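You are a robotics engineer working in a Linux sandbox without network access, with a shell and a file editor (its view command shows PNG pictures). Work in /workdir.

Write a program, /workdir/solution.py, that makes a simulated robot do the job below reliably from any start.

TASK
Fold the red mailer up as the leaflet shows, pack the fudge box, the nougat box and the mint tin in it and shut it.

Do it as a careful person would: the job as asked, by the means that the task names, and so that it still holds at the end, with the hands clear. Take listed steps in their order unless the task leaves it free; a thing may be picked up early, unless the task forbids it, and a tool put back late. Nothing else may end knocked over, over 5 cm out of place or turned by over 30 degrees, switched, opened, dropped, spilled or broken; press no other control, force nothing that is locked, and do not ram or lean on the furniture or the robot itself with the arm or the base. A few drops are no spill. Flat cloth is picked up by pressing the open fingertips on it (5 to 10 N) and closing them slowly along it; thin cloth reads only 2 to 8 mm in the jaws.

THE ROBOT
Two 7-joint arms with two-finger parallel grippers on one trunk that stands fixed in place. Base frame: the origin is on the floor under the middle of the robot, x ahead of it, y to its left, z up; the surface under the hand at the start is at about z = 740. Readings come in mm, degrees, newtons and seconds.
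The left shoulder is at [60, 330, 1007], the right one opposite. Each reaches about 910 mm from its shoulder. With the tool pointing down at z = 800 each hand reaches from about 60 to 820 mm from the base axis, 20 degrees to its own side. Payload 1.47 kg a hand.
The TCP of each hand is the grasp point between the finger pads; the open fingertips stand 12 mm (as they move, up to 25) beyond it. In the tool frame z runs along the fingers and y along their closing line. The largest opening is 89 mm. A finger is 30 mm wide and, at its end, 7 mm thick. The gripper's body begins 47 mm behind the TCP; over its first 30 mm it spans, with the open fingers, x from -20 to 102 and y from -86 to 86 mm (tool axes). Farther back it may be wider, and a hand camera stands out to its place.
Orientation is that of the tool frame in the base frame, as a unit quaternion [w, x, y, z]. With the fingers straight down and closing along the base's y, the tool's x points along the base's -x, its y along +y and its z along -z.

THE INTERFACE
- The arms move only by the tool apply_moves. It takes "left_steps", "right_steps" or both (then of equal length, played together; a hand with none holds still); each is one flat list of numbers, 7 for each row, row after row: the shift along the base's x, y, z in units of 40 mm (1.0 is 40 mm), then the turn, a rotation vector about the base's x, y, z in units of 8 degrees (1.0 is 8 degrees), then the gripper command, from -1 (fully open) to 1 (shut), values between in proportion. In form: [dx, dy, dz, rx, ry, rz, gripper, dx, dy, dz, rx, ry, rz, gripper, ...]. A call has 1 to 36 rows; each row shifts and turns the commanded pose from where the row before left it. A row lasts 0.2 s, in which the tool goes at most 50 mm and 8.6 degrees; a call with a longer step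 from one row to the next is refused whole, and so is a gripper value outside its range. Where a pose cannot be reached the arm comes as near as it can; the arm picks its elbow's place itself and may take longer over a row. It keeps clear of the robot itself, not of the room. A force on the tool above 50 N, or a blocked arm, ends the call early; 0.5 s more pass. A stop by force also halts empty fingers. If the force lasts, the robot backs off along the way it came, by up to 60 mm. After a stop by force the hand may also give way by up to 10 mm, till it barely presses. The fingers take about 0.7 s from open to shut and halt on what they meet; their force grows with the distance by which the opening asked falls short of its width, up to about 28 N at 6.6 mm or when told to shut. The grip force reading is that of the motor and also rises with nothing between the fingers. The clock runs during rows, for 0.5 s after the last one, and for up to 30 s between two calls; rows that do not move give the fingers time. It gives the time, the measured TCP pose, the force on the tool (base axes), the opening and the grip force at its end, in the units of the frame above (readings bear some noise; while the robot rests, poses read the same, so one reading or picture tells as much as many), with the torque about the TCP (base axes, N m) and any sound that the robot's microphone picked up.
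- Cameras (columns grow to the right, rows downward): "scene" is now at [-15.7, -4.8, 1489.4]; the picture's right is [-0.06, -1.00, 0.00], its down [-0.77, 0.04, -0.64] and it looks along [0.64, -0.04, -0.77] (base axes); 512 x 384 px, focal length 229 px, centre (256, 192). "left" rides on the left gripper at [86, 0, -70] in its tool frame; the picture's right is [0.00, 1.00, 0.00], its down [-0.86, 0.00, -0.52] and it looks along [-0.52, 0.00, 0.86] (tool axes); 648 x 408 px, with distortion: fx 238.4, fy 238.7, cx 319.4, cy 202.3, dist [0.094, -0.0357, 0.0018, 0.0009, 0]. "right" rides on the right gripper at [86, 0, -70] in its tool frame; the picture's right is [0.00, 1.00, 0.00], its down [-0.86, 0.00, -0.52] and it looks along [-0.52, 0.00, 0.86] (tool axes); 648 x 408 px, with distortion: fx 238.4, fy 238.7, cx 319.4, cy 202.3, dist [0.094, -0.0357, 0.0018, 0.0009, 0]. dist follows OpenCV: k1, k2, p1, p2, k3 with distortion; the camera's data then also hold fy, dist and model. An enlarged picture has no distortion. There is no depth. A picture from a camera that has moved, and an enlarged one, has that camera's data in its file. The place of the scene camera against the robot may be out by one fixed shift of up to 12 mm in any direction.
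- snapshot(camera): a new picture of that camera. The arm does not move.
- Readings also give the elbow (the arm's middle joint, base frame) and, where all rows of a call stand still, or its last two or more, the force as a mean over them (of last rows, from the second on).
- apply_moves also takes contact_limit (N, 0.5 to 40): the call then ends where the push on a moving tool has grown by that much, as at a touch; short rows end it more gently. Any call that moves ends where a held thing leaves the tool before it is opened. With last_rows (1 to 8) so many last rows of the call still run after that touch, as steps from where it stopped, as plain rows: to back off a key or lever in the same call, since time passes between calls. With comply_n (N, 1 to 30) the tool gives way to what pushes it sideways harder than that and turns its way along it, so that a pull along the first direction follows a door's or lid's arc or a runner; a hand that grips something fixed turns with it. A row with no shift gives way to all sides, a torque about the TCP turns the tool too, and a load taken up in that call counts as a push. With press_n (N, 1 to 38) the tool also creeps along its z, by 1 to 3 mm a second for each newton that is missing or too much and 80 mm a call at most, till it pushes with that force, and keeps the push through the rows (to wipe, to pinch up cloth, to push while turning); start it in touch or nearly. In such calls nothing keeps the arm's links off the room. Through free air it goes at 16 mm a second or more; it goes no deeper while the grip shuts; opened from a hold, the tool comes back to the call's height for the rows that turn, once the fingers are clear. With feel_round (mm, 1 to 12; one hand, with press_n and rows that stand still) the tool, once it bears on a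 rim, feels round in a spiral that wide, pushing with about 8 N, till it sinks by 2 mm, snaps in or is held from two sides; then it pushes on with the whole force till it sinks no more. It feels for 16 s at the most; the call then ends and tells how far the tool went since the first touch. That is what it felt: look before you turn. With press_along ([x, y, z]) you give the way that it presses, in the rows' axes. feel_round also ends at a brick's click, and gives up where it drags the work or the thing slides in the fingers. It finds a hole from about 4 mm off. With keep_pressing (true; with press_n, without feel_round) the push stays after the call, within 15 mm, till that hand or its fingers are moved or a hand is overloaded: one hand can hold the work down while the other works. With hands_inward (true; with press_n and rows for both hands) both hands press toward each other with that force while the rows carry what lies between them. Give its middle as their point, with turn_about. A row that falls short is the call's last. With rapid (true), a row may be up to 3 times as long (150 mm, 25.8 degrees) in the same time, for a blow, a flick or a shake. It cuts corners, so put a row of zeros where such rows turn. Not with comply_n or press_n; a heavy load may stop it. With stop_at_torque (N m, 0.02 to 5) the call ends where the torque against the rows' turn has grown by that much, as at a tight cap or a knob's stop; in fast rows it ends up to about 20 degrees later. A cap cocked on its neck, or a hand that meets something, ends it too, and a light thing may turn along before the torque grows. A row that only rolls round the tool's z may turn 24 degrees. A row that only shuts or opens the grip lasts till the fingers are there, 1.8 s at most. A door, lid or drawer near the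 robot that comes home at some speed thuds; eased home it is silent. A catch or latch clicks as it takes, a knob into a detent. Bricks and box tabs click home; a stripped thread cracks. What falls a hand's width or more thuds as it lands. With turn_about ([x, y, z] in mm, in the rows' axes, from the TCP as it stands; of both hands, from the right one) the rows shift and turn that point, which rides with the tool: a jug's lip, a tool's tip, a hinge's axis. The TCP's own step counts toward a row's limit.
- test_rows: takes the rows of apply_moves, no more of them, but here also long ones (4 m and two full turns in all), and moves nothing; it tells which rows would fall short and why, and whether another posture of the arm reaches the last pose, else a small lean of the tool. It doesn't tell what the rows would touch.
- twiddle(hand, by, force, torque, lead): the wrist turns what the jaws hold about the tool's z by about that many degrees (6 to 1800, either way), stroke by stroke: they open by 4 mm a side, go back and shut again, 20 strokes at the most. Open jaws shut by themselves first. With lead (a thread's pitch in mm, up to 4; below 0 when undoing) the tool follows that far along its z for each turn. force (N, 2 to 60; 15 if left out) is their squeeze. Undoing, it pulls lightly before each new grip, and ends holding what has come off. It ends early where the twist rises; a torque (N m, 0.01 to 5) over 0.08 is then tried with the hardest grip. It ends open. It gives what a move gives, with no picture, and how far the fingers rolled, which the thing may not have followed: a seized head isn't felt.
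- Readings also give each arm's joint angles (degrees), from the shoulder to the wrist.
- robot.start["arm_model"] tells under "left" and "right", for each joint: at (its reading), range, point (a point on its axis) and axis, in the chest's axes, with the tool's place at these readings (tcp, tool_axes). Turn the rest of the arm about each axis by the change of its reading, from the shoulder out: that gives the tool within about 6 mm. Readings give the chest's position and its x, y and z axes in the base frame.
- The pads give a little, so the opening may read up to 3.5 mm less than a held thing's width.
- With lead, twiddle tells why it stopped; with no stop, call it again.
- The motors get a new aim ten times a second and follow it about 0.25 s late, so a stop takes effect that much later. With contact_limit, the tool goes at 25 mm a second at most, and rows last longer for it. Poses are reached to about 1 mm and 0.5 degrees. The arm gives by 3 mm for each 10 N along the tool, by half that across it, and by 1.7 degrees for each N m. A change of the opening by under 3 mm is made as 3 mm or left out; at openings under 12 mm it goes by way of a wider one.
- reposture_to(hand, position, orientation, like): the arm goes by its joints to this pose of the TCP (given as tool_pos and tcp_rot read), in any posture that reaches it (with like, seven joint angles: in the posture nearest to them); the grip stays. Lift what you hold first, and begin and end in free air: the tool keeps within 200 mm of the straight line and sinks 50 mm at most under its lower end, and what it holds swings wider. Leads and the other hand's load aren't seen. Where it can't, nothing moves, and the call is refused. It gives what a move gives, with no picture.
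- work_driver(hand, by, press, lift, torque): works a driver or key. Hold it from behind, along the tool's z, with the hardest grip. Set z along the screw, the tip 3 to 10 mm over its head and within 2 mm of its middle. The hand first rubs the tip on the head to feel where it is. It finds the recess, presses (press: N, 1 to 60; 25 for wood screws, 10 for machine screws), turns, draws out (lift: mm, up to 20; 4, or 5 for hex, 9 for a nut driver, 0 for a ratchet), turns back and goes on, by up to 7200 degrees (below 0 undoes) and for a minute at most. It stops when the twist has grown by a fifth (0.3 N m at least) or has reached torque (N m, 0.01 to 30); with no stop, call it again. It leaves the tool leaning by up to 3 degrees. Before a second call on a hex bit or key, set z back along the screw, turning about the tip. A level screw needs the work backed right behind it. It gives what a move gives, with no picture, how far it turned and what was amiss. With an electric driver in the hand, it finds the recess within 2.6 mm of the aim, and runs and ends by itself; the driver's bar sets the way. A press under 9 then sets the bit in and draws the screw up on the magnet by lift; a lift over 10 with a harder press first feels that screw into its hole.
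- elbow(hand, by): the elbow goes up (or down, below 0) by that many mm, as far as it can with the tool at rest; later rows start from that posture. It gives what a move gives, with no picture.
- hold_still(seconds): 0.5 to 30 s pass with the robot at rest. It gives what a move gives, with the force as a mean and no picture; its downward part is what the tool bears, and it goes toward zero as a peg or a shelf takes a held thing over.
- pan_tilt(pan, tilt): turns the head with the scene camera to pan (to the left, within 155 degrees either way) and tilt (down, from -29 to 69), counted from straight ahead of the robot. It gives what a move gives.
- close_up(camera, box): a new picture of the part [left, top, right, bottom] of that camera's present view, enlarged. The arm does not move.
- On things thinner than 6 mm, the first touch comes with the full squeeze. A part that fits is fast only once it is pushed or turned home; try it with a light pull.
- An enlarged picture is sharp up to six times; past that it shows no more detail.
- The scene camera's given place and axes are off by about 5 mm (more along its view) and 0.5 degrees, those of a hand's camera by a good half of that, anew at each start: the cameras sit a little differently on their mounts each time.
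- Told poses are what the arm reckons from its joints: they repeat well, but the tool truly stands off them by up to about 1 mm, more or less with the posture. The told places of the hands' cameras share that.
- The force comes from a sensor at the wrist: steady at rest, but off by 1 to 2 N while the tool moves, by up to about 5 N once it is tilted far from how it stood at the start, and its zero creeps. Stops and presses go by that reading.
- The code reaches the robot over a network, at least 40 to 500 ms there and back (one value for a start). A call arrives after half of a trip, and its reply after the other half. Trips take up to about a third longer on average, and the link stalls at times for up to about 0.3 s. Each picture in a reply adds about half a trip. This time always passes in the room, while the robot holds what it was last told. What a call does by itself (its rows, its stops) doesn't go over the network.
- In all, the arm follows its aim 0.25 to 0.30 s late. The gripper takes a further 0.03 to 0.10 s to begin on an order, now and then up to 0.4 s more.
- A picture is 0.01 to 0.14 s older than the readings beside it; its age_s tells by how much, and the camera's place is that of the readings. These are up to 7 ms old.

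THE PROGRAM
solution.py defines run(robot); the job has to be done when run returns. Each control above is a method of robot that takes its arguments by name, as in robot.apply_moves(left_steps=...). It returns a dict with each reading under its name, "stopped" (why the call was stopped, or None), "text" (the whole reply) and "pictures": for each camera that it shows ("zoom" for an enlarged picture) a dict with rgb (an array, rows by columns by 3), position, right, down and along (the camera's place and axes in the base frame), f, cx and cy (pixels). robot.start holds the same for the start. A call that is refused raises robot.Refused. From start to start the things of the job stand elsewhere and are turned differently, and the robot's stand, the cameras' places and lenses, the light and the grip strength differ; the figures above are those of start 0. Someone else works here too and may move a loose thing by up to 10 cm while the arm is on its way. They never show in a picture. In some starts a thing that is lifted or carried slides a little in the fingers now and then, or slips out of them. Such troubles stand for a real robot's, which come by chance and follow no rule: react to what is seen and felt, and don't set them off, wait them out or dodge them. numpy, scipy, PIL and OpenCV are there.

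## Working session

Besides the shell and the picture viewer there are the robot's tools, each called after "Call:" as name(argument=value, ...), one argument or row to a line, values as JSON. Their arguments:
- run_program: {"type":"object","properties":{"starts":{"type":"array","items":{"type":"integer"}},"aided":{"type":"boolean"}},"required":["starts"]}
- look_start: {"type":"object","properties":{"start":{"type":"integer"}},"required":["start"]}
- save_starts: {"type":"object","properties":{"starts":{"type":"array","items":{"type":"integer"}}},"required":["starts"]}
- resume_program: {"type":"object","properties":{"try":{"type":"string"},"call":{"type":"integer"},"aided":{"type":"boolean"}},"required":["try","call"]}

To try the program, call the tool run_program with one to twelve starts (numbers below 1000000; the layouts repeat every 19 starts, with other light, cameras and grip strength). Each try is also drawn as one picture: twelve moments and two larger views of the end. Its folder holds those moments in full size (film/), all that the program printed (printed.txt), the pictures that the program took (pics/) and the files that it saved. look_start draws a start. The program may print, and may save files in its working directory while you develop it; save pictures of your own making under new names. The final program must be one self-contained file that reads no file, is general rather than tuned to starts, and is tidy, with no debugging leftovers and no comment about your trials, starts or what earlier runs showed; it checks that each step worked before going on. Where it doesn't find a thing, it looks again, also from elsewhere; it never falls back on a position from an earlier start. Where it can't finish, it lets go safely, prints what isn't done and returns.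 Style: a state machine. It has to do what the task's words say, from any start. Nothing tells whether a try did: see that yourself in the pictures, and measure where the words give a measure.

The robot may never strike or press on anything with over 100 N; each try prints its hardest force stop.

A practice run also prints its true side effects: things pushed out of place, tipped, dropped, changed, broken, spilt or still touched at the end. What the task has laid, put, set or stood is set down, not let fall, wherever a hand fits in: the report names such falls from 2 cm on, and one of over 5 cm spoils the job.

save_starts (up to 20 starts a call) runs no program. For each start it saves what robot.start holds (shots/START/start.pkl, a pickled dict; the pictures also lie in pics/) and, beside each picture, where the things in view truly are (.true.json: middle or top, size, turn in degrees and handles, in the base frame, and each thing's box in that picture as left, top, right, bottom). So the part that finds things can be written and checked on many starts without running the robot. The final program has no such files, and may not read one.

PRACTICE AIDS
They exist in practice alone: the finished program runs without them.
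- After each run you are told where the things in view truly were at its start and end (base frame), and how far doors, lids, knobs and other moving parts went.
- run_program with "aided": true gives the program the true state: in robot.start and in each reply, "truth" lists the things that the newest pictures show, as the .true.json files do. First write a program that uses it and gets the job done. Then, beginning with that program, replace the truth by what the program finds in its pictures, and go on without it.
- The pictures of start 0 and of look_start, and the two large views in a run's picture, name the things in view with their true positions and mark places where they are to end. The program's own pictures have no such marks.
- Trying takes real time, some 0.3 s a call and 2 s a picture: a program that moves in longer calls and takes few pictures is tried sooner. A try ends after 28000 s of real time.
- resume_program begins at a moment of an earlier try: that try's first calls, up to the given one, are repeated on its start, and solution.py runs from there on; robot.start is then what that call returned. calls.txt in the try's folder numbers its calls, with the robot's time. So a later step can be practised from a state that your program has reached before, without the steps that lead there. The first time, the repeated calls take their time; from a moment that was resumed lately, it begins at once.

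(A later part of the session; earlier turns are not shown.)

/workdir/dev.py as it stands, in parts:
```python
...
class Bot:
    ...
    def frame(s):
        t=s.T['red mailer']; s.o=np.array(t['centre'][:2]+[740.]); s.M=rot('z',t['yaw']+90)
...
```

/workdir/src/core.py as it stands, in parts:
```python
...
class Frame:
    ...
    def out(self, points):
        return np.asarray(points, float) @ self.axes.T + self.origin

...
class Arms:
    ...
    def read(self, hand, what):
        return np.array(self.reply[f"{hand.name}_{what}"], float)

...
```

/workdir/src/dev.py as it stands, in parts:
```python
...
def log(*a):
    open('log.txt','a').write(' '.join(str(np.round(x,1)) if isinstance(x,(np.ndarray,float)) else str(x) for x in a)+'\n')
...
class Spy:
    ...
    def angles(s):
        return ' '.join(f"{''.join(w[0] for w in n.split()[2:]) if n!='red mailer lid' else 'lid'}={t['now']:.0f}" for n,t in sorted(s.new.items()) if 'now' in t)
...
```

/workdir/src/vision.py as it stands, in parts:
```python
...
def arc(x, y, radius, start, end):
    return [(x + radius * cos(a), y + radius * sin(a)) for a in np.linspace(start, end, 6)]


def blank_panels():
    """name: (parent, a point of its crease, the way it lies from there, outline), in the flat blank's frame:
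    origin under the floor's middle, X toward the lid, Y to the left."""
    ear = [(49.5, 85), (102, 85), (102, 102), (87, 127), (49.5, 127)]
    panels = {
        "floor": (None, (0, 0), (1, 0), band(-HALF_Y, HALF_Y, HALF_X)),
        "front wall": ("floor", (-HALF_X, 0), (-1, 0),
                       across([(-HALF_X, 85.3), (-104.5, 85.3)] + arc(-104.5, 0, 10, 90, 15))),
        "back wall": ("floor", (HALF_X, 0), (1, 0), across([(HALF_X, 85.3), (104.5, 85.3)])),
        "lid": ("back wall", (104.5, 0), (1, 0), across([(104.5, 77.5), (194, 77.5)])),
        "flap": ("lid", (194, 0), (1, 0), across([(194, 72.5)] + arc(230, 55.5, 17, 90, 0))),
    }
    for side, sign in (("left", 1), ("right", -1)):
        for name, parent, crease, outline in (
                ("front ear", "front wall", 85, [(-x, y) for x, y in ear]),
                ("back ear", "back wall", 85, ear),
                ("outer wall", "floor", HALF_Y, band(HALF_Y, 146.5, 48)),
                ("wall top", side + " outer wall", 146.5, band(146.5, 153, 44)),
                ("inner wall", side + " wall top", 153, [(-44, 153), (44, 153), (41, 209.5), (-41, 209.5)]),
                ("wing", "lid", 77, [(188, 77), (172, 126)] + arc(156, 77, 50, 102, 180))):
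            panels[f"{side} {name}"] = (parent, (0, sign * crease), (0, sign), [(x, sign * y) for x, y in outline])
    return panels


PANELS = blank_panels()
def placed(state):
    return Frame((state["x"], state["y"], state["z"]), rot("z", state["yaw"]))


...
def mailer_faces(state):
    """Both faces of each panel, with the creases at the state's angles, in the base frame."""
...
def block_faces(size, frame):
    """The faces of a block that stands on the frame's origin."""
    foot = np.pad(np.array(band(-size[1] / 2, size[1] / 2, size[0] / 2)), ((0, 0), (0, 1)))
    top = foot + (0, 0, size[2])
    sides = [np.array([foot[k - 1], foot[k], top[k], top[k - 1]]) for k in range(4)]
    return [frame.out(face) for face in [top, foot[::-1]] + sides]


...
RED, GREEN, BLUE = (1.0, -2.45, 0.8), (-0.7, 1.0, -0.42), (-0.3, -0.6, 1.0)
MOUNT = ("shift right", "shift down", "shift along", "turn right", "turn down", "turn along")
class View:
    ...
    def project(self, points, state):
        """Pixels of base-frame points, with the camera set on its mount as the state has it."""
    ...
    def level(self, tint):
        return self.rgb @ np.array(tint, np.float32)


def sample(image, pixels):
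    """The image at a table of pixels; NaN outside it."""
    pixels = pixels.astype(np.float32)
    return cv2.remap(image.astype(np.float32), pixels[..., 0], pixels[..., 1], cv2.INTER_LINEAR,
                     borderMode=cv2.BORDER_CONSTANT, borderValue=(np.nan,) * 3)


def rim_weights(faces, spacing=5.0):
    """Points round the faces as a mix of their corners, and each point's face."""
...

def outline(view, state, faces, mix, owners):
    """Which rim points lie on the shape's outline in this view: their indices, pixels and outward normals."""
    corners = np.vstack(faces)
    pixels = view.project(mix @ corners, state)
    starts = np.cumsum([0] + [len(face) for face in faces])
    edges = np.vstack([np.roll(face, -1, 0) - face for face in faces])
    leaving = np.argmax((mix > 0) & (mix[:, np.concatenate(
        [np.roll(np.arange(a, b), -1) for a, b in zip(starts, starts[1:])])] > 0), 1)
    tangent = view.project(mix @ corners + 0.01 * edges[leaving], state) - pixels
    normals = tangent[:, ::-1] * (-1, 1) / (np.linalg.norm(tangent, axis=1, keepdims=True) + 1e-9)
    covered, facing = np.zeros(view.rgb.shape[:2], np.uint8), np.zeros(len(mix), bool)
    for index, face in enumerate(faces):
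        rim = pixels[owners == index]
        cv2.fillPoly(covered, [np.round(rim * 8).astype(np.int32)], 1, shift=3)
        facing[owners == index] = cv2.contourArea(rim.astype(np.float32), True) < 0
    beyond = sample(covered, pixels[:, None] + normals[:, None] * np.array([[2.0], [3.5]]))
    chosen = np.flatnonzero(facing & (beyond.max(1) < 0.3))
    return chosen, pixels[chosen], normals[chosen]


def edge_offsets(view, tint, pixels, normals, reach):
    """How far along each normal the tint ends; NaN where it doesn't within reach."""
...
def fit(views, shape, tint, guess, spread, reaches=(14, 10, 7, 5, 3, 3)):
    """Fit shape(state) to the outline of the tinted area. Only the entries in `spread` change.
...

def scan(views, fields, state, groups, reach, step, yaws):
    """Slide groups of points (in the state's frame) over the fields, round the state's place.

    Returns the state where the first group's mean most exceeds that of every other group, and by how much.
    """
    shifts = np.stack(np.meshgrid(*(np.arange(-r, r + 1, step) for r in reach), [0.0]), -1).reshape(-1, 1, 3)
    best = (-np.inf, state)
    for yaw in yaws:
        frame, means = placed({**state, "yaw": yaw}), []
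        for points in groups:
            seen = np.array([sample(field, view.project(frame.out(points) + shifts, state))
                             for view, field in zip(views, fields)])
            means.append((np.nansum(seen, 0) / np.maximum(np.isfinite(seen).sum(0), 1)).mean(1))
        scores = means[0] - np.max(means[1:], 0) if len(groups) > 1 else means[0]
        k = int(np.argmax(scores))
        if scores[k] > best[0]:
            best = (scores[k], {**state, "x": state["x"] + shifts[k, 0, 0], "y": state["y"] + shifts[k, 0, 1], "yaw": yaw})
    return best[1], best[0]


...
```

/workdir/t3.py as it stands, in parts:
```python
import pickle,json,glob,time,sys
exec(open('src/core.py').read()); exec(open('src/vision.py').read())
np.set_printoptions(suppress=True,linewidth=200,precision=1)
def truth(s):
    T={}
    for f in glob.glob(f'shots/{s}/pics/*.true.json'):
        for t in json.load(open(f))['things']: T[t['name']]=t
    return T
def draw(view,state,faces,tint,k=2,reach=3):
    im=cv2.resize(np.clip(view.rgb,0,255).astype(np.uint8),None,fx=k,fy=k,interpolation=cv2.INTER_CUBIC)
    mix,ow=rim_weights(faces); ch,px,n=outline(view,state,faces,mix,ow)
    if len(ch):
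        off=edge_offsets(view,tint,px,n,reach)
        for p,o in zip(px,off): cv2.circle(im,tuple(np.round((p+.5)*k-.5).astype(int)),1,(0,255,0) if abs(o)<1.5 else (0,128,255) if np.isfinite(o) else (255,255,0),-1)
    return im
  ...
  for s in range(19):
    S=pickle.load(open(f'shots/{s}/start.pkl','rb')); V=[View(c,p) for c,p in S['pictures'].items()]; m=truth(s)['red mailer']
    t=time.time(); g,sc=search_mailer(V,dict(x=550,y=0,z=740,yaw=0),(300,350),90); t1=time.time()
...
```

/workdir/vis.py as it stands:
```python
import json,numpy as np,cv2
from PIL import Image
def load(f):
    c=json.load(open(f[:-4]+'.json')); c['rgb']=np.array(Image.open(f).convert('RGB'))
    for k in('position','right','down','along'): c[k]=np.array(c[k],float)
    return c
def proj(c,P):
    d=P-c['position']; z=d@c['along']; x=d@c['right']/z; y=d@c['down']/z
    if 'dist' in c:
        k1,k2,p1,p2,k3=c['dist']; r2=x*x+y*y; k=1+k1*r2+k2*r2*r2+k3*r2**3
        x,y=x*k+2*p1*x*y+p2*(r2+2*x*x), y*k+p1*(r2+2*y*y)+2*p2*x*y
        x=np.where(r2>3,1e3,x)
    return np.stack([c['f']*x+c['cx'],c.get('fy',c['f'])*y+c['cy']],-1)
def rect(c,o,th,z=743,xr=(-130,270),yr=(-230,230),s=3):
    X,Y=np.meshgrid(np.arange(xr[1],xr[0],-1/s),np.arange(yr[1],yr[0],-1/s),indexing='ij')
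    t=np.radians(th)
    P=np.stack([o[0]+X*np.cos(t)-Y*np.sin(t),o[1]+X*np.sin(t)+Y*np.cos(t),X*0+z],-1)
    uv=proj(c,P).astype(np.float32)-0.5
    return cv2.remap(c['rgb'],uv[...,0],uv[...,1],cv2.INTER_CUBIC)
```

View /workdir/pics/m.png

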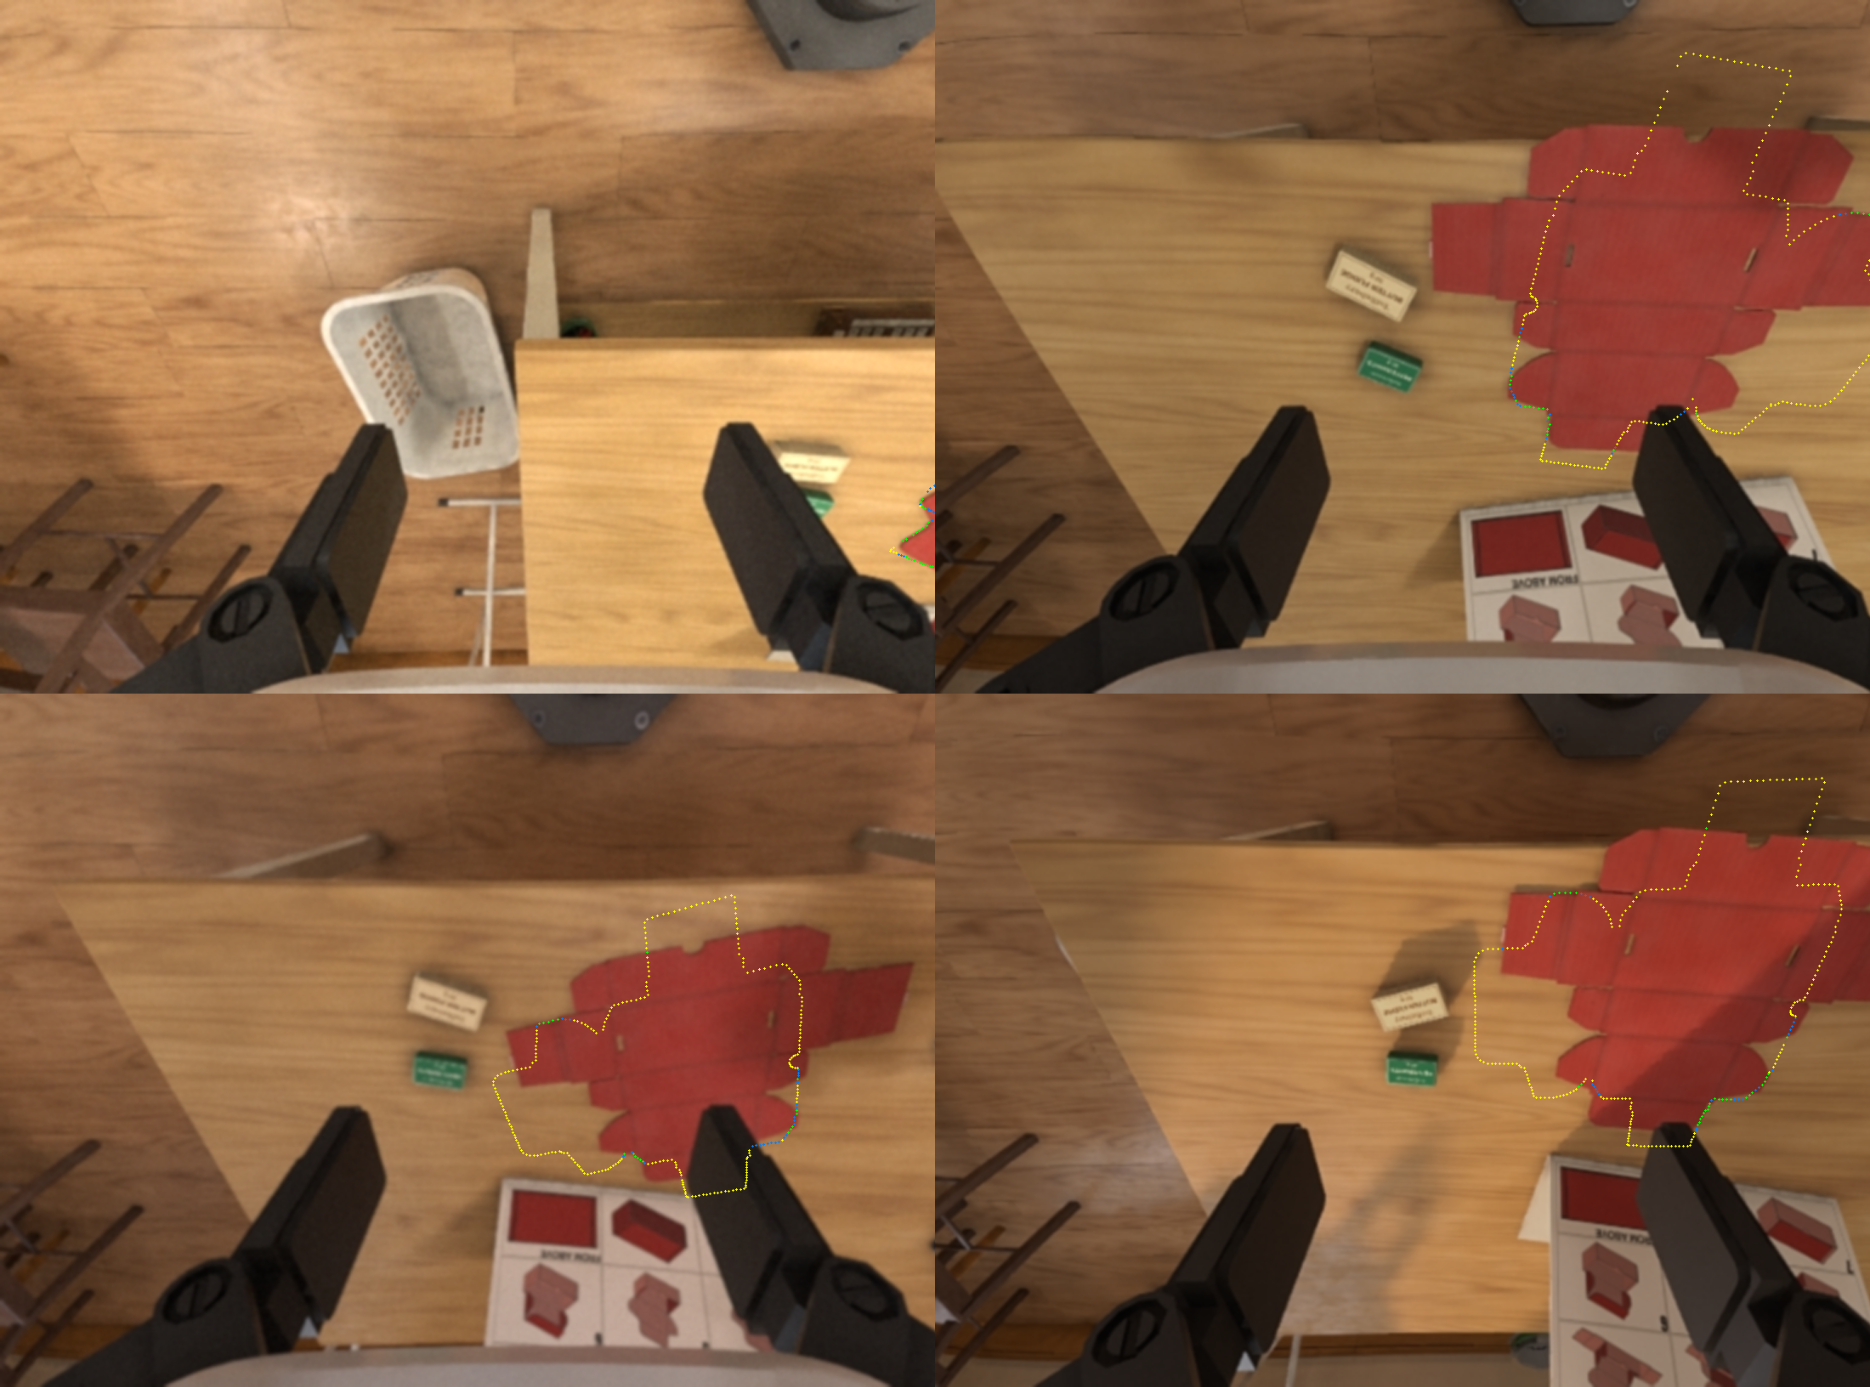

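```bash
cd /workdir && python3 - <<'EOF'
s=open('src/vision.py').read()
a=s.index('def scan(')
s=s[:a]+'''def scan(views, fields, state, inside, rings, reach, step, yaws):
    """Slide points (in the state's frame) over the fields, round the state's place.

    Returns the state where the mean inside most exceeds that of every ring, and by how much.
    """
    shifts = np.stack(np.meshgrid(*(np.arange(-r, r + 1, step) for r in reach), [0.0]), -1).reshape(-1, 1, 3)
    best = (-np.inf, state)
    for yaw in yaws:
        def mean(points, merge):
            places = placed({**state, "yaw": yaw}).out(points) + shifts
            seen = [sample(field, view.project(places, state)) for view, field in zip(views, fields)]
            return np.nan_to_num(merge.reduce(seen)).mean(1)

        scores = mean(inside, np.fmax) - np.max([mean(ring, np.fmin) for ring in rings] or [0], 0)
        k = int(np.argmax(scores))
        if scores[k] > best[0]:
            best = (scores[k], {**state, "x": state["x"] + shifts[k, 0, 0], "y": state["y"] + shifts[k, 0, 1], "yaw": yaw})
    return best[1], best[0]


def search_mailer(views, state, reach, turn):
    """Where the mailer, folded as in the state, lies wholly on red."""
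    faces = mailer_faces({**state, "x": 0, "y": 0, "z": 0, "yaw": 0})[::2]
    rims = rim_weights(faces, 40.0)
    points = 0.8 * rims[0] @ np.vstack(faces) + 0.2 * np.array([faces[k].mean(0) for k in rims[1]])
    fields = [cv2.GaussianBlur((view.level(RED) > 0).astype(np.float32), (0, 0), 1) for view in views]
    state, _ = scan(views, fields, state, points, [], reach, 14, state["yaw"] + np.arange(-turn, turn + 1, 8))
    return scan(views, fields, state, points, [], (16, 16), 4, state["yaw"] + np.arange(-8, 9, 2))
'''
open('src/vision.py','w').write(s)
EOF
python3 t3.py
```

```text
0 [3. 1. 1.] 0.95 [-0.6 -0.5  0.6] 0.9 2.7 0.3 [-0.3  0.9  0.1 -0.2 -0.  -0.1  0.3 -0.7 -0.2 -0.1  0.2  0.1]
1 [ 1. -4.  0.] 0.95 [ 1.7 -0.2 -0.3] 0.93 2.5 0.3 [-0.4 -1.3 -3.4 -0.2 -0.2  0.   0.2  1.4  3.2 -0.1 -0.5 -0.1]
2 [ 5. -6.  0.] 0.95 [ 2.8  1.5 -0.3] 0.9 2.6 0.3 [ 0.6  1.6 -2.   0.1  0.2 -0.2 -0.9  1.4 -2.7 -0.2 -0.   0.3]
3 [-1.  6. -2.] 0.96 [ 0.   1.9 -0.3] 0.84 2.8 0.3 [-1.1  1.7 -5.5 -0.2 -0.2  0.2  1.2  0.8  1.4  0.1 -0.3 -0.3]
4 [ 3. -1.  1.] 0.99 [-0.4 -1.1  0.3] 0.91 2.8 0.3 [ 0.8 -0.1  0.4  0.   0.2 -0.1 -0.8  1.5 -2.4 -0.1 -0.3  0.1]
5 [ 5. -3.  0.] 0.96 [-0.4  1.8 -0.5] 0.87 2.7 0.3 [-0.9  0.4 -1.2  0.  -0.  -0.2  0.7 -0.2  1.4 -0.2  0.1  0.3]
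6 [ 3. -2.  0.] 0.97 [ 1.7 -0.6  0.2] 0.95 2.2 0.2 [ 0.8 -0.1 -1.9 -0.1 -0.1  0.1 -0.8  2.3 -1.7 -0.1 -0.1 -0.1]
7 [ 5. -5.  1.] 0.99 [ 0.3  0.2 -0.1] 0.89 2.5 0.3 [-0.9 -1.7  1.5  0.   0.4  0.2  0.7  2.3 -2.1 -0.5  0.1  0.1]
8 [-1.  1.  0.] 0.96 [ 2.5 -0.4  0.2] 0.96 2.7 0.2 [-1.1  2.4 -0.  -0.  -0.  -0.1  1.1  0.1 -4.3 -0.3  0.2 -0.1]
9 [-4.  3.  1.] 0.96 [-4.2 -1.2  0.6] 0.89 2.2 0.2 [-0.9 -1.1 -0.5 -0.   0.1  0.1  1.1 -0.2  2.7 -0.  -0.2 -0. ]
10 [-1. -4.  0.] 0.93 [ 1.  -1.8 -0.6] 0.89 2.5 0.2 [-1.6  1.5 -4.  -0.2  0.3  0.3  1.5  1.9 -1.8 -0.1  0.2  0.1]
11 [-1.  4. -1.] 0.96 [-1.1 -0.5 -0.2] 0.93 2.6 0.3 [-0.7  2.5 -2.1 -0.2  0.1  0.1  0.9 -1.4  0.3 -0.1 -0.1 -0.2]
12 [ 5.  5. -1.] 0.95 [ 2.  -0.2 -0.2] 0.86 2.7 0.3 [-0.8  0.3 -4.5  0.1  0.1  0.1  1.   1.6  1.5 -0.  -0.3  0.2]
13 [ 7. -3.  0.] 0.99 [ 0.5 -1.2 -0.4] 0.92 2.7 0.3 [-0.3 -0.4  0.8 -0.2 -0.2  0.1  0.3  1.4 -1.9 -0.1 -0.1 -0.2]
14 [ 2.  6. -1.] 0.94 [ 4.5 -0.2 -0.1] 0.93 2.8 0.3 [-0.  -0.3 -4.3 -0.1  0.2  0.2  0.3  2.   1.2  0.1 -0.3  0.1]
15 [-3.  3. -1.] 0.95 [-0.6  2.5 -0.2] 0.86 2.8 0.3 [-1.6  0.8  1.5 -0.1  0.2  0.1  1.6 -1.1 -1.3 -0.   0.2 -0.1]
16 [ 3. -5.  1.] 0.96 [ 1.6 -0.2 -0.1] 0.94 2.8 0.3 [ 0.3 -0.3  1.2 -0.2  0.3  0.  -0.4 -0.6  0.3  0.2 -0.1  0.1]
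17 [ 0. -6.  1.] 0.98 [-1.3 -3.1 -0.1] 0.91 2.8 0.2 [-1.  -0.2  1.7 -0.1  0.2 -0.2  0.9 -1.3  1.   0.3 -0.3  0.1]
18 [8. 2. 0.] 0.99 [ 2.1 -1.9 -0.6] 0.94 2.9 0.3 [-1.4 -1.4 -3.1  0.   0.2  0.3  1.6  2.1  2.4 -0.4 -0.1  0.1]
```

```bash
cd /workdir && cat > t4.py <<'EOF'
from t3 import *
import vis
F0=mailer_faces(dict(x=0,y=0,z=0,yaw=0)); mix,ow=rim_weights(F0); P=mix@np.vstack(F0); acc=[[] for _ in P]
for s in range(19):
    S=pickle.load(open(f'shots/{s}/start.pkl','rb')); H=[View(c,p) for c,p in S['pictures'].items() if c!='scene']; m=truth(s)['red mailer']
    g=dict(x=m['centre'][0],y=m['centre'][1],z=740,yaw=m['yaw']+90)
    f,sh=fit(H,mailer_faces,RED,g,{'x':2,'y':2,'yaw':1,**{(c,n):(3 if n[0]=='s' else .4) for c in('left','right') for n in MOUNT}})
    for v in H:
        ch,px,n=outline(v,f,mailer_faces(f),mix,ow)
        if len(ch):
            for k,o in zip(ch,edge_offsets(v,RED,px,n,3)): acc[k].append(o*1.5)
names=list(PANELS)
for i,nm in enumerate(names):
    if nm.startswith('right'): continue
    k=[j for j in np.flatnonzero(ow==2*i) if len(acc[j])>8 and P[j,1]>=0 and np.isfinite(acc[j]).sum()>4]
    print(nm,' '.join(f'({P[j,0]:.0f},{P[j,1]:.0f}){np.nanmedian(acc[j]):+.1f}' for j in k[::1 if 'wing' in nm else 2]))
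BOX={'front wall':90,'back wall':89,**{f'{s} {n}':90 for s in('left','right') for n in('front ear','back ear','outer wall','wall top','inner wall')}}
def V(f): return View('left' if 'left' in f else 'right',vis.load(f))
ims=[]
for fs,extra,sp in ((['196_left','197_right'],{},['back wall','lid','front wall','left wing']),(['237_left'],{'left wing':85,'right wing':85,'flap':70},['lid','left wing','right wing','flap']),(['262_right','263_left'],{'left wing':95,'right wing':95,'flap':95,'lid':82},['lid']),(['184_right'],{},['lid'])):
    H=[V(f'runs/032_start4/pics/{f}.png') for f in fs]
    f,sh=fit(H,mailer_faces,RED,{**BOX,**extra,'x':436,'y':4,'z':740,'yaw':2},{'x':10,'y':10,'yaw':4,**{n:15 for n in sp}})
    print(fs,round(sh,2),{k:round(float(f[k]),1) for k in['x','y','yaw']+sp})
    ims+=[draw(v,f,mailer_faces(f),RED,1) for v in H]
cv2.imwrite('pics/m.png',np.vstack([np.hstack(ims[:3]),np.hstack(ims[3:])])[...,::-1])
EOF
python3 t4.py
```

```text
floor 
front wall (-104,83)-0.1 (-105,73)+0.0 (-104,63)+0.1 (-104,53)+0.3 (-104,43)+0.1 (-104,33)+0.1 (-104,23)+0.1 (-104,13)-0.0 (-101,9)-0.4 (-97,6)-0.5 (-95,0)-0.7
back wall 
lid (194,75)+0.5
flap (247,3)-0.0 (247,13)-0.1 (247,23)-0.1 (247,33)-0.0 (247,43)-0.0 (247,53)-0.3 (245,63)-1.3 (238,70)-1.5 (227,72)-0.4 (217,72)+0.1 (207,72)+0.1 (197,72)+0.4
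left front ear (-52,127)-0.9 (-61,127)+0.6 (-71,127)+0.6 (-80,127)+0.4 (-88,125)-0.3 (-93,117)-0.4 (-98,108)-0.3 (-102,99)-0.3 (-102,88)+0.6
left back ear (102,99)-0.1 (98,108)+0.1 (93,117)+0.2 (88,125)+0.1 (80,127)+0.5 (71,127)+0.5 (61,127)+0.5 (52,127)-0.8
left outer wall (-48,144)+0.3 (-48,134)+0.2 (48,129)+0.1 (48,139)+0.2 (45,146)+0.6
left wall top (-44,150)+0.2
left inner wall (-41,207)+0.2 (-42,197)+0.0 (-42,186)+0.1 (-43,176)+0.0 (-43,166)+0.1 (-44,156)+0.0 (44,161)-0.0 (43,171)+0.1 (42,181)-0.0 (42,192)+0.1 (41,202)+0.0 (38,210)-0.2 (28,210)-0.2 (18,210)-0.1 (8,210)+0.4 (-3,210)+0.1 (-13,210)-0.2 (-23,210)-0.2 (-33,210)-0.2
left wing (187,79)+0.6 (186,84)+0.2 (184,89)+0.1 (182,94)+0.1 (181,99)+0.0 (179,104)-0.1 (178,109)-0.1 (176,114)-0.2 (174,119)-0.3 (173,124)-0.4 (169,126)-0.1 (164,126)+0.0 (159,126)+0.1 (154,126)+0.1 (148,126)+0.1 (143,125)-0.2 (139,124)-1.1 (135,122)-2.2 (131,120)-2.7 (127,117)-3.0 (124,115)-3.2 (120,112)-3.2 (118,108)-3.0 (115,105)-3.0 (112,101)-2.2 (111,97)-2.1
['196_left', '197_right'] 0.68 {'x': 441.4, 'y': 2.3, 'yaw': 2.2, 'back wall': 89.9, 'lid': 0.3, 'front wall': 81.8, 'left wing': 6.5}
['237_left'] 0.8 {'x': 438.1, 'y': -0.9, 'yaw': 0.9, 'lid': 1.8, 'left wing': 83.0, 'right wing': 90.5, 'flap': 80.7}
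['262_right', '263_left'] 0.44 {'x': 432.6, 'y': 4.5, 'yaw': 0.3, 'lid': 73.8}
['184_right'] 0.52 {'x': 438.2, 'y': 3.3, 'yaw': -0.9, 'lid': 0.0}
```

View /workdir/pics/m.png

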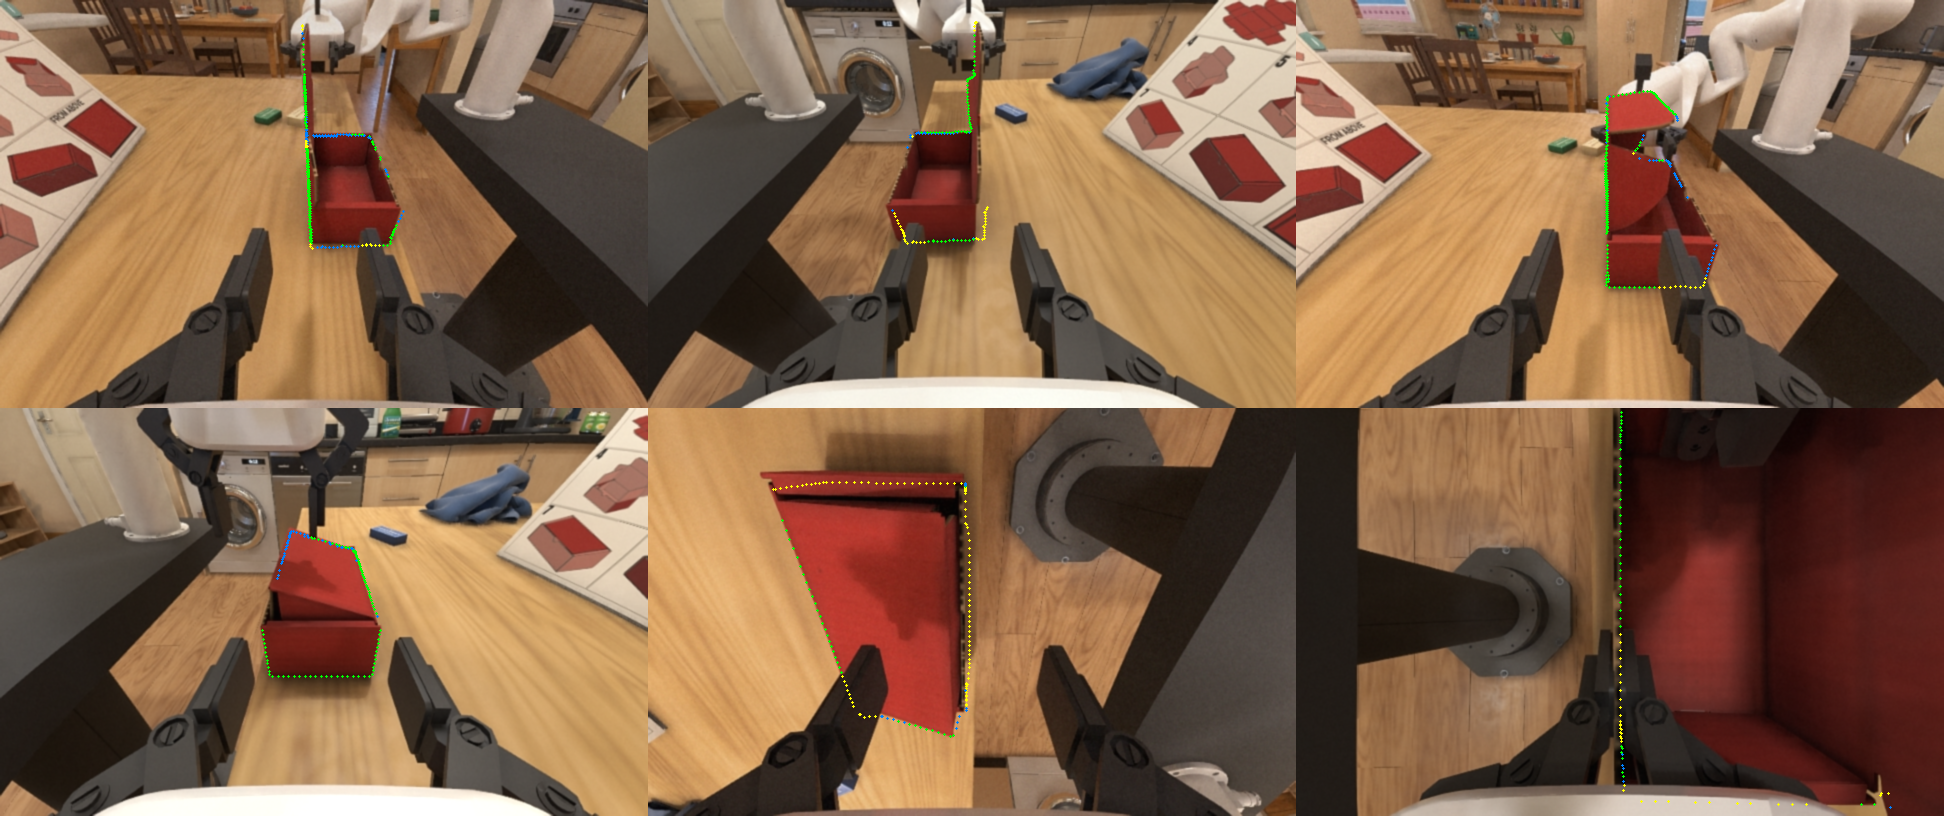

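```bash
cd /workdir && for r in 021 022; do sed -n '/^def \(main\|run\)/,$p' runs/${r}_start4/solution.py | cut -c1-170; done; grep -h -E 'ear|see' runs/021_start4/log.txt | tr -s ' ' | cut -c1-170 | tail -22; head -14 runs/022_start4/log.txt | tr -s ' ' | cut -c1-170; tail -12 runs/018_start4/log.txt | tr -s ' ' | cut -c1-150
```

```text
def run(robot):
    J=Job(Spy(robot)); A=J.arms; T=A.robot.T; L,R=A.left,A.right
    see(J,setbox=True)
    A.move(J.box,{R:J.handle(79,36).moved(draw=90),L:Pose((150,130,130),tool(-90,0,50),0)})
    J.raise_back_wall(79,375,Frame((440,5,740)))
    see(J,'right',setbox=True); qs(J)
    A.move(J.box,{R:[Pose((-50,150,120),tool(-90,0,25),36),J.handle(79,36).moved(draw=90)],L:Pose((-40,200,120),tool(-90,0,45),0)})
    see(J,'scene')
    J.take_handle(R,79); J.go(R,J.handle(90))
    J.fold_ear(L,-1,90,140)
    J.fold_ear(L,1,78,150)
    see(J,'scene')
def run(robot):
    J=Job(Spy(robot)); A=J.arms; T=A.robot.T; L,R=A.left,A.right
    see(J,'right',setbox=True)
    J.leave_handle(R,79)
    A.move(J.box,{L:J.handle(79,36).moved(draw=90),R:Pose((-40,200,120),tool(-90,0,45),0)})
    see(J,setbox=True)
    J.take_handle(L,79); J.go(L,J.handle(90))
    J.fold_ear(R,-1,90,140)
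    J.fold_ear(R,1,78,150)
    J.go(R,[Pose((-10,220,120),tool(-90,0,35),0),Pose((-10,220,120),tool(-180,0,35),0)]); qs(J)
    see(J,'right',setbox=False)
    J.fold_side(R); qs(J)
    see(J,'scene')
#1 see off [452. 3. 1.] -2.0 tilt 0 fw=79 lbe=0 lfe=0 liw=-0 low=0 lwt=-0 rbe=0 riw=-0 rlw=0 row=0 rwt=-0
#7 see tilted off [-1. 0. 7.] 0.0 tilt 12 bw=-1 fw=89 lfe=0 llw=0 lid=0 rbe=0 rfe=0 riw=-0 row=0 rwt=-0 tf=-0
#14 see on peg off [-2. -1. 8.] 0.0 tilt 8 bw=2 fw=79 lbe=0 llw=-0 lid=1 rbe=0 rfe=0 riw=-0 row=1 rwt=-0 tf=0
#18 see 80 off [-3. -2. 1.] -1.0 tilt 0 bw=74 fw=79 lbe=0 lfe=0 llw=-0 low=0 lid=10 rbe=0 rfe=0 row=1 tf=3
#21 see rest off [-5. -3. 2.] -1.0 tilt 0 bw=37 lbe=0 llw=-0 lid=2 rbe=0 rfe=0 riw=-0 rlw=0 row=1 rwt=-0 tf=2
#24 see 80 off [-5. -3. 7.] -1.0 tilt 3 bw=75 lbe=0 llw=-0 lid=8 rbe=0 rfe=0 riw=1 rlw=0 row=1 rwt=1 tf=2
#26 see 120 off [-5. -3. 2.] -1.0 tilt 0 lbe=0 lfe=0 llw=-0 lid=7 rbe=-1 rfe=0 riw=0 rlw=0 row=-0 rwt=-0 tf=2
#28 see 140 off [-5. -3. 2.] -1.0 tilt 0 fw=79 lfe=0 llw=-0 lid=9 rbe=-1 rfe=0 riw=0 rlw=0 row=-0 rwt=-0 tf=2
#30 see 150 off [-6. -3. 2.] -1.0 tilt 0 fw=79 lfe=0 llw=-0 lid=20 rbe=-3 rfe=0 riw=0 rlw=0 row=-0 rwt=-0 tf=2
#32 see 160 off [-6. -3. 2.] -1.0 tilt 0 fw=58 lfe=0 llw=-0 lid=31 rbe=-6 rfe=0 riw=0 rlw=0 row=-0 rwt=-0 tf=7
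#37 see off [-6. -3. 2.] -1.0 tilt 0 bw=83 fw=63 lbe=-1 llw=-0 lid=16 rbe=-1 rfe=0 riw=0 rlw=-0 row=0 rwt=-0
#40 see off [0. 0. 2.] 0.0 tilt 0 fw=63 lfe=0 liw=-0 llw=-0 lwt=0 lid=16 rbe=-1 rfe=0 riw=0 rlw=-0 row=0 rwt=-0 tf=2
#45 ear L [-28. 73.7 14.5] [ 1. 1. -0.8] 0.0 R [-46.3 42.8 25.8] [0.4 1.1 6.6] 3.1
#46 see off [-1. -1. 2.] 0.0 tilt 0 bw=80 fw=90 lbe=-1 lfe=148 liw=-0 llw=-0 low=0 lwt=0 lid=15 rbe=-1 rfe=0 rlw=-0 row=0
#50 see off [-1. -2. 2.] 0.0 tilt 0 bw=79 fw=90 lbe=-1 lfe=86 liw=-0 llw=-0 low=0 lwt=0 lid=15 rbe=-1 rfe=0 rlw=-0 row=0
#52 ear L [32.1 66.6 15.2] [-1.1 0.9 1.1] 0.0 R [-46.2 42.7 24.5] [0.8 1.7 0.5] 3.1
#53 see off [ 0. -2. 2.] 0.0 tilt 0 bw=73 fw=90 lbe=148 lfe=86 liw=0 llw=-0 low=0 lwt=0 lid=15 rbe=-1 rfe=0 rlw=-0 row=0
#57 see off [-1. -2. 2.] 0.0 tilt 0 bw=68 fw=90 lbe=84 lfe=86 liw=0 llw=-0 low=0 lwt=0 lid=15 rbe=-1 rfe=0 rlw=-0 row=0
#58 see off [-1. -2. 2.] 0.0 tilt 0 bw=68 fw=90 lbe=84 lfe=86 liw=0 llw=-0 low=0 lwt=0 rbe=-1 rfe=0 rlw=-0 row=0 rwt=-0
#1 see off [433. 0. 2.] -1.0 tilt 0 bw=68 fw=90 lbe=84 lfe=86 liw=0 llw=-0 low=0 lwt=0 lid=15 rbe=-1 rfe=0 rlw=-0 row=0 rwt=-0
#6 see off [ 0. -1. 1.] 0.0 tilt 0 bw=69 fw=78 lbe=84 lfe=86 liw=0 llw=-0 low=0 lwt=0 lid=15 rbe=-1 rlw=-0 row=0 tf=1
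#8 gripped L [-50.6 41.6 24.7] [ 0.4 0.2 -0.2] 2.8 R [-40.2 198.7 120.5] [0. 0.7 0. ] 0.0
#11 ear L [-46.6 41.5 24.8] [-0.7 1.6 0.4] 2.8 R [-26.8 72.9 14.1] [0.9 1.9 0. ] 0.0
#12 see off [0. 0. 2.] 0.0 tilt 0 bw=70 fw=90 lbe=84 lfe=86 liw=0 llw=-0 low=0 lwt=0 lid=14 rbe=-1 rfe=150 rlw=-0 row=0 tf=1
#16 see off [0. 0. 2.] 0.0 tilt 0 bw=70 fw=90 lbe=84 lfe=86 liw=0 llw=-0 low=0 lwt=0 lid=14 rbe=-1 rfe=89 rlw=-0 row=0 tf=1
#18 ear L [-45.7 41.9 24.9] [ 1. 2. -0.1] 3.1 R [32.9 66.7 15.3] [-1.6 2.3 2.9] 0.0
#19 see off [1. 1. 2.] 0.0 tilt 0 bw=74 fw=90 lbe=84 lfe=86 liw=0 llw=-0 low=0 lwt=0 lid=14 rbe=150 rfe=89 rlw=-0 row=0 tf=1
#23 see off [0. 0. 2.] 0.0 tilt 0 bw=72 fw=90 lbe=84 lfe=86 liw=0 llw=-0 low=0 lwt=0 lid=14 rbe=88 rfe=89 rlw=-0 row=0 tf=1
 q [ 29 9 8 144 58 22 -108] [ 82 -77 -83 146 -51 58 -140]
#25 see off [0. 0. 2.] 0.0 tilt 0 bw=72 fw=90 lbe=84 lfe=86 liw=0 llw=-0 low=0 lwt=0 lid=14 rfe=89 riw=0
#28 see rolled off [-0. 1. 14.] 0.0 tilt 7 bw=73 fw=90 lbe=84 lfe=86 llw=-0 low=7 lwt=0 lid=14 riw=0 row=0 rwt=0
#30 down L [-45.4 41.5 24.6] [-0.3 1.8 4.8] 2.8 R [ -8.3 207. 7.2] [-0.3 1.5 -0.1] 0.0
#31 90 L [-45.5 41.3 24.5] [-0.2 0.6 5. ] 2.8 R [-7.5 98.6 97.8] [-0.6 1.2 -0.4] 0.0
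#43 see 80 off [1. 0. 2.] 0.0 tilt 0 bw=-0 fw=79 lbe=0 lfe=0 liw=0 llw=0 low=-0 lwt=-0 rbe=0 rlw=0 row=0
#44 120 L [ 1.1 155.9 10.8] [-3.8 2.3 22.9] 52.4 R [-35.4 50.9 157. ] [0.6 0.6 0.2] 0.0
#45 see 120 off [1. 0. 2.] 0.0 tilt 0 bw=-0 fw=79 lbe=0 lfe=0 liw=0 llw=0 low=-0 lwt=-0 rfe=0 row=0 rwt=0
#46 140 L [ 1.1 155.9 10.8] [-4. 2.5 22.8] 52.4 R [-84.3 51.4 119.9] [0.4 0.5 0.7] 0.0
#47 see 140 off [1. 0. 2.] 0.0 tilt 0 bw=-0 fw=79 lbe=0 lfe=0 liw=0 llw=0 low=-0 lwt=-0 rfe=0 row=0 rwt=0
#48 150 L [ 1.1 155.9 10.8] [-4. 2.6 23.2] 52.4 R [-103. 50.9 96.1] [0.5 0.7 0.6] 0.0
#49 see 150 off [1. 0. 2.] 0.0 tilt 0 fw=79 lbe=0 lfe=0 liw=0 llw=0 low=-0 lwt=-0 rfe=0 riw=-0 row=0 rwt=0
#50 160 L [ 1.1 155.9 10.7] [-3.8 2.4 22.3] 52.1 R [-118.2 51.6 68.6] [0.4 1.3 0.4] 0.0
#51 see 160 off [1. 0. 2.] 0.0 tilt 0 fw=79 lbe=0 lfe=0 liw=0 llw=0 low=-0 lwt=-0 rfe=0 riw=-0 row=0 rwt=0
#54 STOP stopped in row 4 (left hand): the held thing left the tool; the commanded pose is now the 
#56 see off [1. 0. 2.] 0.0 tilt 0 bw=0 fw=79 lbe=0 lfe=0 liw=0 llw=0 low=0 lwt=-0 rbe=0 riw=-0 rlw=0
 q [ -65 28 73 143 19 27 -103] [ 108 -65 -100 122 3 40 -94]
```

```bash
cd /workdir && cp src/mech.py src/mech_old.py && python3 - <<'EOF'
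s=open('src/vision.py').read()
s=s.replace('arc(230, 55.5, 17, 90, 0)','arc(226, 51.5, 21, 90, 0)')
s=s.replace('[(188, 77), (172, 126)] + arc(156, 77, 50, 102, 180))):','wing)):')
s=s.replace('''    panels = {
        "floor"''','''    wing = [(188.5, 77), (172, 126), (144, 126), (133, 119), (123, 110), (115, 99), (110, 88), (107, 77)]
    panels = {
        "floor"''')
s=s.replace("(102, 102), (87, 127), (49.5, 127)]","(102, 102), (87, 127.5), (49.5, 127.5)]")
s+='''

def likeliest_angle(views, state, crease, angles):
    """The angle of that crease at which the mailer's shape best covers the red in the pictures."""
    costs, reds = [], [view.level(RED) > 0 for view in views]
    for angle in angles:
        faces, cost = mailer_faces({**state, crease: angle}), 0.0
        mix, owners = rim_weights(faces, 15.0)
        for view, red in zip(views, reds):
            covered = covering(view, view.project(mix @ np.vstack(faces), state), owners)
            cost += 0.5 * np.sum(covered[~red]) - np.sum(covered[red])
        costs.append(cost + 2.5 * abs(angle - state.get(crease, 0.0)))
    return float(angles[int(np.argmin(costs))])


class Item:
    """A thing to pack; its tint is None if it is cream, which is merely paler than the wood."""

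    def __init__(self, name, size, tint, slot):
        self.name, self.size, self.tint, self.slot = name, size, tint, slot
        self.state = None
        length, width, height = size
        self.inside = np.array([(x, y, height) for x in np.linspace(-1, 1, 5) * (length / 2 - 5)
                                for y in np.linspace(-1, 1, 3) * (width / 2 - 5)])
        steps = np.linspace(-0.4, 0.4, 4)
        self.rings = [np.array([(sign * (length / 2 + 8), k * width, height) for k in steps]) for sign in (1, -1)]
        self.rings += [np.array([(k * length, sign * (width / 2 + 8), height) for k in steps]) for sign in (1, -1)]

    def field(self, view, table):
        """1 where the picture has this item's colour, 0 where it hasn't."""
        if self.tint:
            return np.clip(0.5 + 25 * view.level(self.tint) / view.rgb.sum(2), 0, 1)
        paleness = np.log(view.rgb[..., 2] / view.rgb[..., 0])
        wood = sample(paleness, view.project(table, {})[None])
        field = np.clip((paleness - np.median(np.append(wood[np.isfinite(wood)], -0.85))) / 0.35, -0.3, 1)
        return np.where((view.level(GREEN) > 0) | (view.level(BLUE) > 0) | (view.rgb.sum(2) < 150), 0, field)

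    def search(self, views, around, reach):
        """Find the item within `reach` of the state `around`, which also gives the height that it stands at."""
        table = placed({**around, "yaw": 0}).out(np.pad(np.array(arc(0, 0, 90, 0, 300) + arc(0, 0, 150, 30, 330)
                                                                 + arc(0, 0, 60, 30, 330)), ((0, 0), (0, 1))))
        fields = [cv2.GaussianBlur(self.field(view, table), (0, 0), 1) for view in views]
        state, _ = scan(views, fields, around, self.inside, self.rings, reach, 7, np.arange(-90, 90, 12))
        state, score = scan(views, fields, state, self.inside, self.rings, (8, 8), 2, state["yaw"] + np.arange(-9, 10, 3))
        if score < 0.3:
            return False
        self.state, _ = fit(views, lambda at: block_faces(self.size, placed(at)), self.contrast(views, state, placed(state)),
                            state, {"x": 4, "y": 4, "yaw": 6}, (6, 4, 3, 3))
        return True

    def contrast(self, views, state, frame):
        """The tint that tells the item, standing on that frame, from what surrounds it."""
        def colour(points):
            seen = np.vstack([sample(view.rgb, view.project(frame.out(points), state)[None])[0] for view in views])
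            middle = np.nanmedian(seen / np.linalg.norm(seen, axis=1, keepdims=True), 0)
            return middle / np.linalg.norm(middle)

        return colour(self.inside) - colour(np.vstack(self.rings))
'''
s=s.replace('''    covered, facing = np.zeros(view.rgb.shape[:2], np.uint8), np.zeros(len(mix), bool)
    for index, face in enumerate(faces):
        rim = pixels[owners == index]
        cv2.fillPoly(covered, [np.round(rim * 8).astype(np.int32)], 1, shift=3)
        facing[owners == index] = cv2.contourArea(rim.astype(np.float32), True) < 0
    beyond = sample(covered, pixels[:, None]''','''    facing = np.array([cv2.contourArea(pixels[owners == k].astype(np.float32), True) < 0 for k in range(len(faces))])[owners]
    beyond = sample(covering(view, pixels, owners), pixels[:, None]''')
s=s.replace('''def outline(view''','''def covering(view, pixels, owners):
    """1 where the faces with these rim pixels lie in the picture."""
    covered = np.zeros(view.rgb.shape[:2], np.float32)
    for index in np.unique(owners):
        cv2.fillPoly(covered, [np.round(pixels[owners == index] * 8).astype(np.int32)], 1, shift=3)
    return covered


def outline(view''')
open('src/vision.py','w').write(s)
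EOF
cat > t5.py <<'EOF'
from t3 import *
for s in range(19):
    S=pickle.load(open(f'shots/{s}/start.pkl','rb')); H=[View(c,p) for c,p in S['pictures'].items() if c!='scene']; T=truth(s); m=T['red mailer']
    out=[]; t=time.time()
    for it in (Item('fudge box',(74,40,20),None,0),Item('mint tin',(60,40,18),GREEN,0),Item('nougat box',(76,36,19),BLUE,0)):
        ok=it.search(H,dict(x=m['centre'][0]+50,y=m['centre'][1],z=740,yaw=0),(170,440)); c=T[it.name]
        out.append(np.array([it.state['x']-c['centre'][0],it.state['y']-c['centre'][1],(it.state['yaw']-c['yaw']+90)%180-90]) if ok else None)
    print(s,*out,round(time.time()-t,1))
EOF
python3 t5.py
```

```text
0 [ 246.4 -158.7   78.4] [-1.2 -1.8  0.5] [-2.5 -2.9  7.1] 2.1
1 [-101.  265.  -43.] [ 1.3  1.5 -1.1] [ 3.8  0.3 -0.8] 1.9
2 [197.9 187.3 -27.4] [-13.7  13.3  -3.5] [-12.1  -7.5   1. ] 1.9
3 [153.2 219.2  78.3] [-0.1  4.1  5.8] [-3.3  0.7  0.3] 1.8
4 [-141.  135.  -54.] [-1.5  2.8  1.8] [-3.1  0.6  0.2] 1.9
5 [ 233.5 -135.5   45.6] [-1.7  1.2  7.8] [-5.  -4.1 -1.1] 1.9
6 [201.3 332.8 -46.4] [2.3 4.2 0.6] [-0.6 -1.6 -1.5] 1.9
7 [261.8 394.1 -33.3] [-8.   0.3 -0.7] [ 0.8 -1.2 -0.2] 1.9
8 [ 83.  458.7  41.4] [-3.2 -4.3 -1.7] [ 4.7 -0.9  0. ] 1.9
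9 [194.8 207.7   2.1] [-2.8 -0.3  0.6] [ 180. -317.   71.] 1.8
10 [221.5 635.3 -55.6] [-3.9 -2.  -1.4] [-1.9 -7.  -1. ] 1.9
11 [63.2 51.2 -3.5] [-2.  -0.1 -1. ] [-4.7 -0.4  0.6] 1.8
12 [54.4 75.1  8.4] [-2.9  2.6  0.2] [ 2.6 -1.6 -0.1] 1.8
13 [194.3 232.3  49.1] [-2.1 -0.7 -1.7] [-0.8  1.6 -0.7] 2.3
14 [287.2 335.4 -72.8] [ 0.6  3.3 -0.3] [ 3.  -3.8 -2.6] 2.1
15 [200. -97.  45.] [-1.7  1.4  1.2] [-2.5 -1.1 -7.8] 2.1
16 [-135.8  146.1   12.6] [ 2.9 -0.6 -0.5] [ 1.1 -1.8 -0.2] 2.2
17 [90.6 73.7 43.3] [ 1.4 -2.4  1.8] [-0.6 -2.3  0. ] 2.1
18 [183.8 298.1   5.5] [-0.6 -2.2  4.7] [ 3.5 -3.   1.3] 2.2
```

```bash
cd /workdir && cat > t4.py <<'EOF'
from t3 import *
ims=[]
for s in (4,7,10,12,15,16):
    S=pickle.load(open(f'shots/{s}/start.pkl','rb')); v=View('right',S['pictures']['right'])
    p=np.log(v.rgb[...,2]/v.rgb[...,0]); g=np.clip((p+1.2)/1.1*255,0,255).astype(np.uint8); im=cv2.applyColorMap(g,cv2.COLORMAP_TURBO); im[(v.level(GREEN)>0)|(v.level(BLUE)>0)|(v.rgb.sum(2)<150)]=0; ims.append(im)
cv2.imwrite('pics/m.png',cv2.resize(np.vstack([np.hstack(ims[:3]),np.hstack(ims[3:])]),None,fx=.8,fy=.8))
EOF
python3 t4.py
```

```text
(no output)
```

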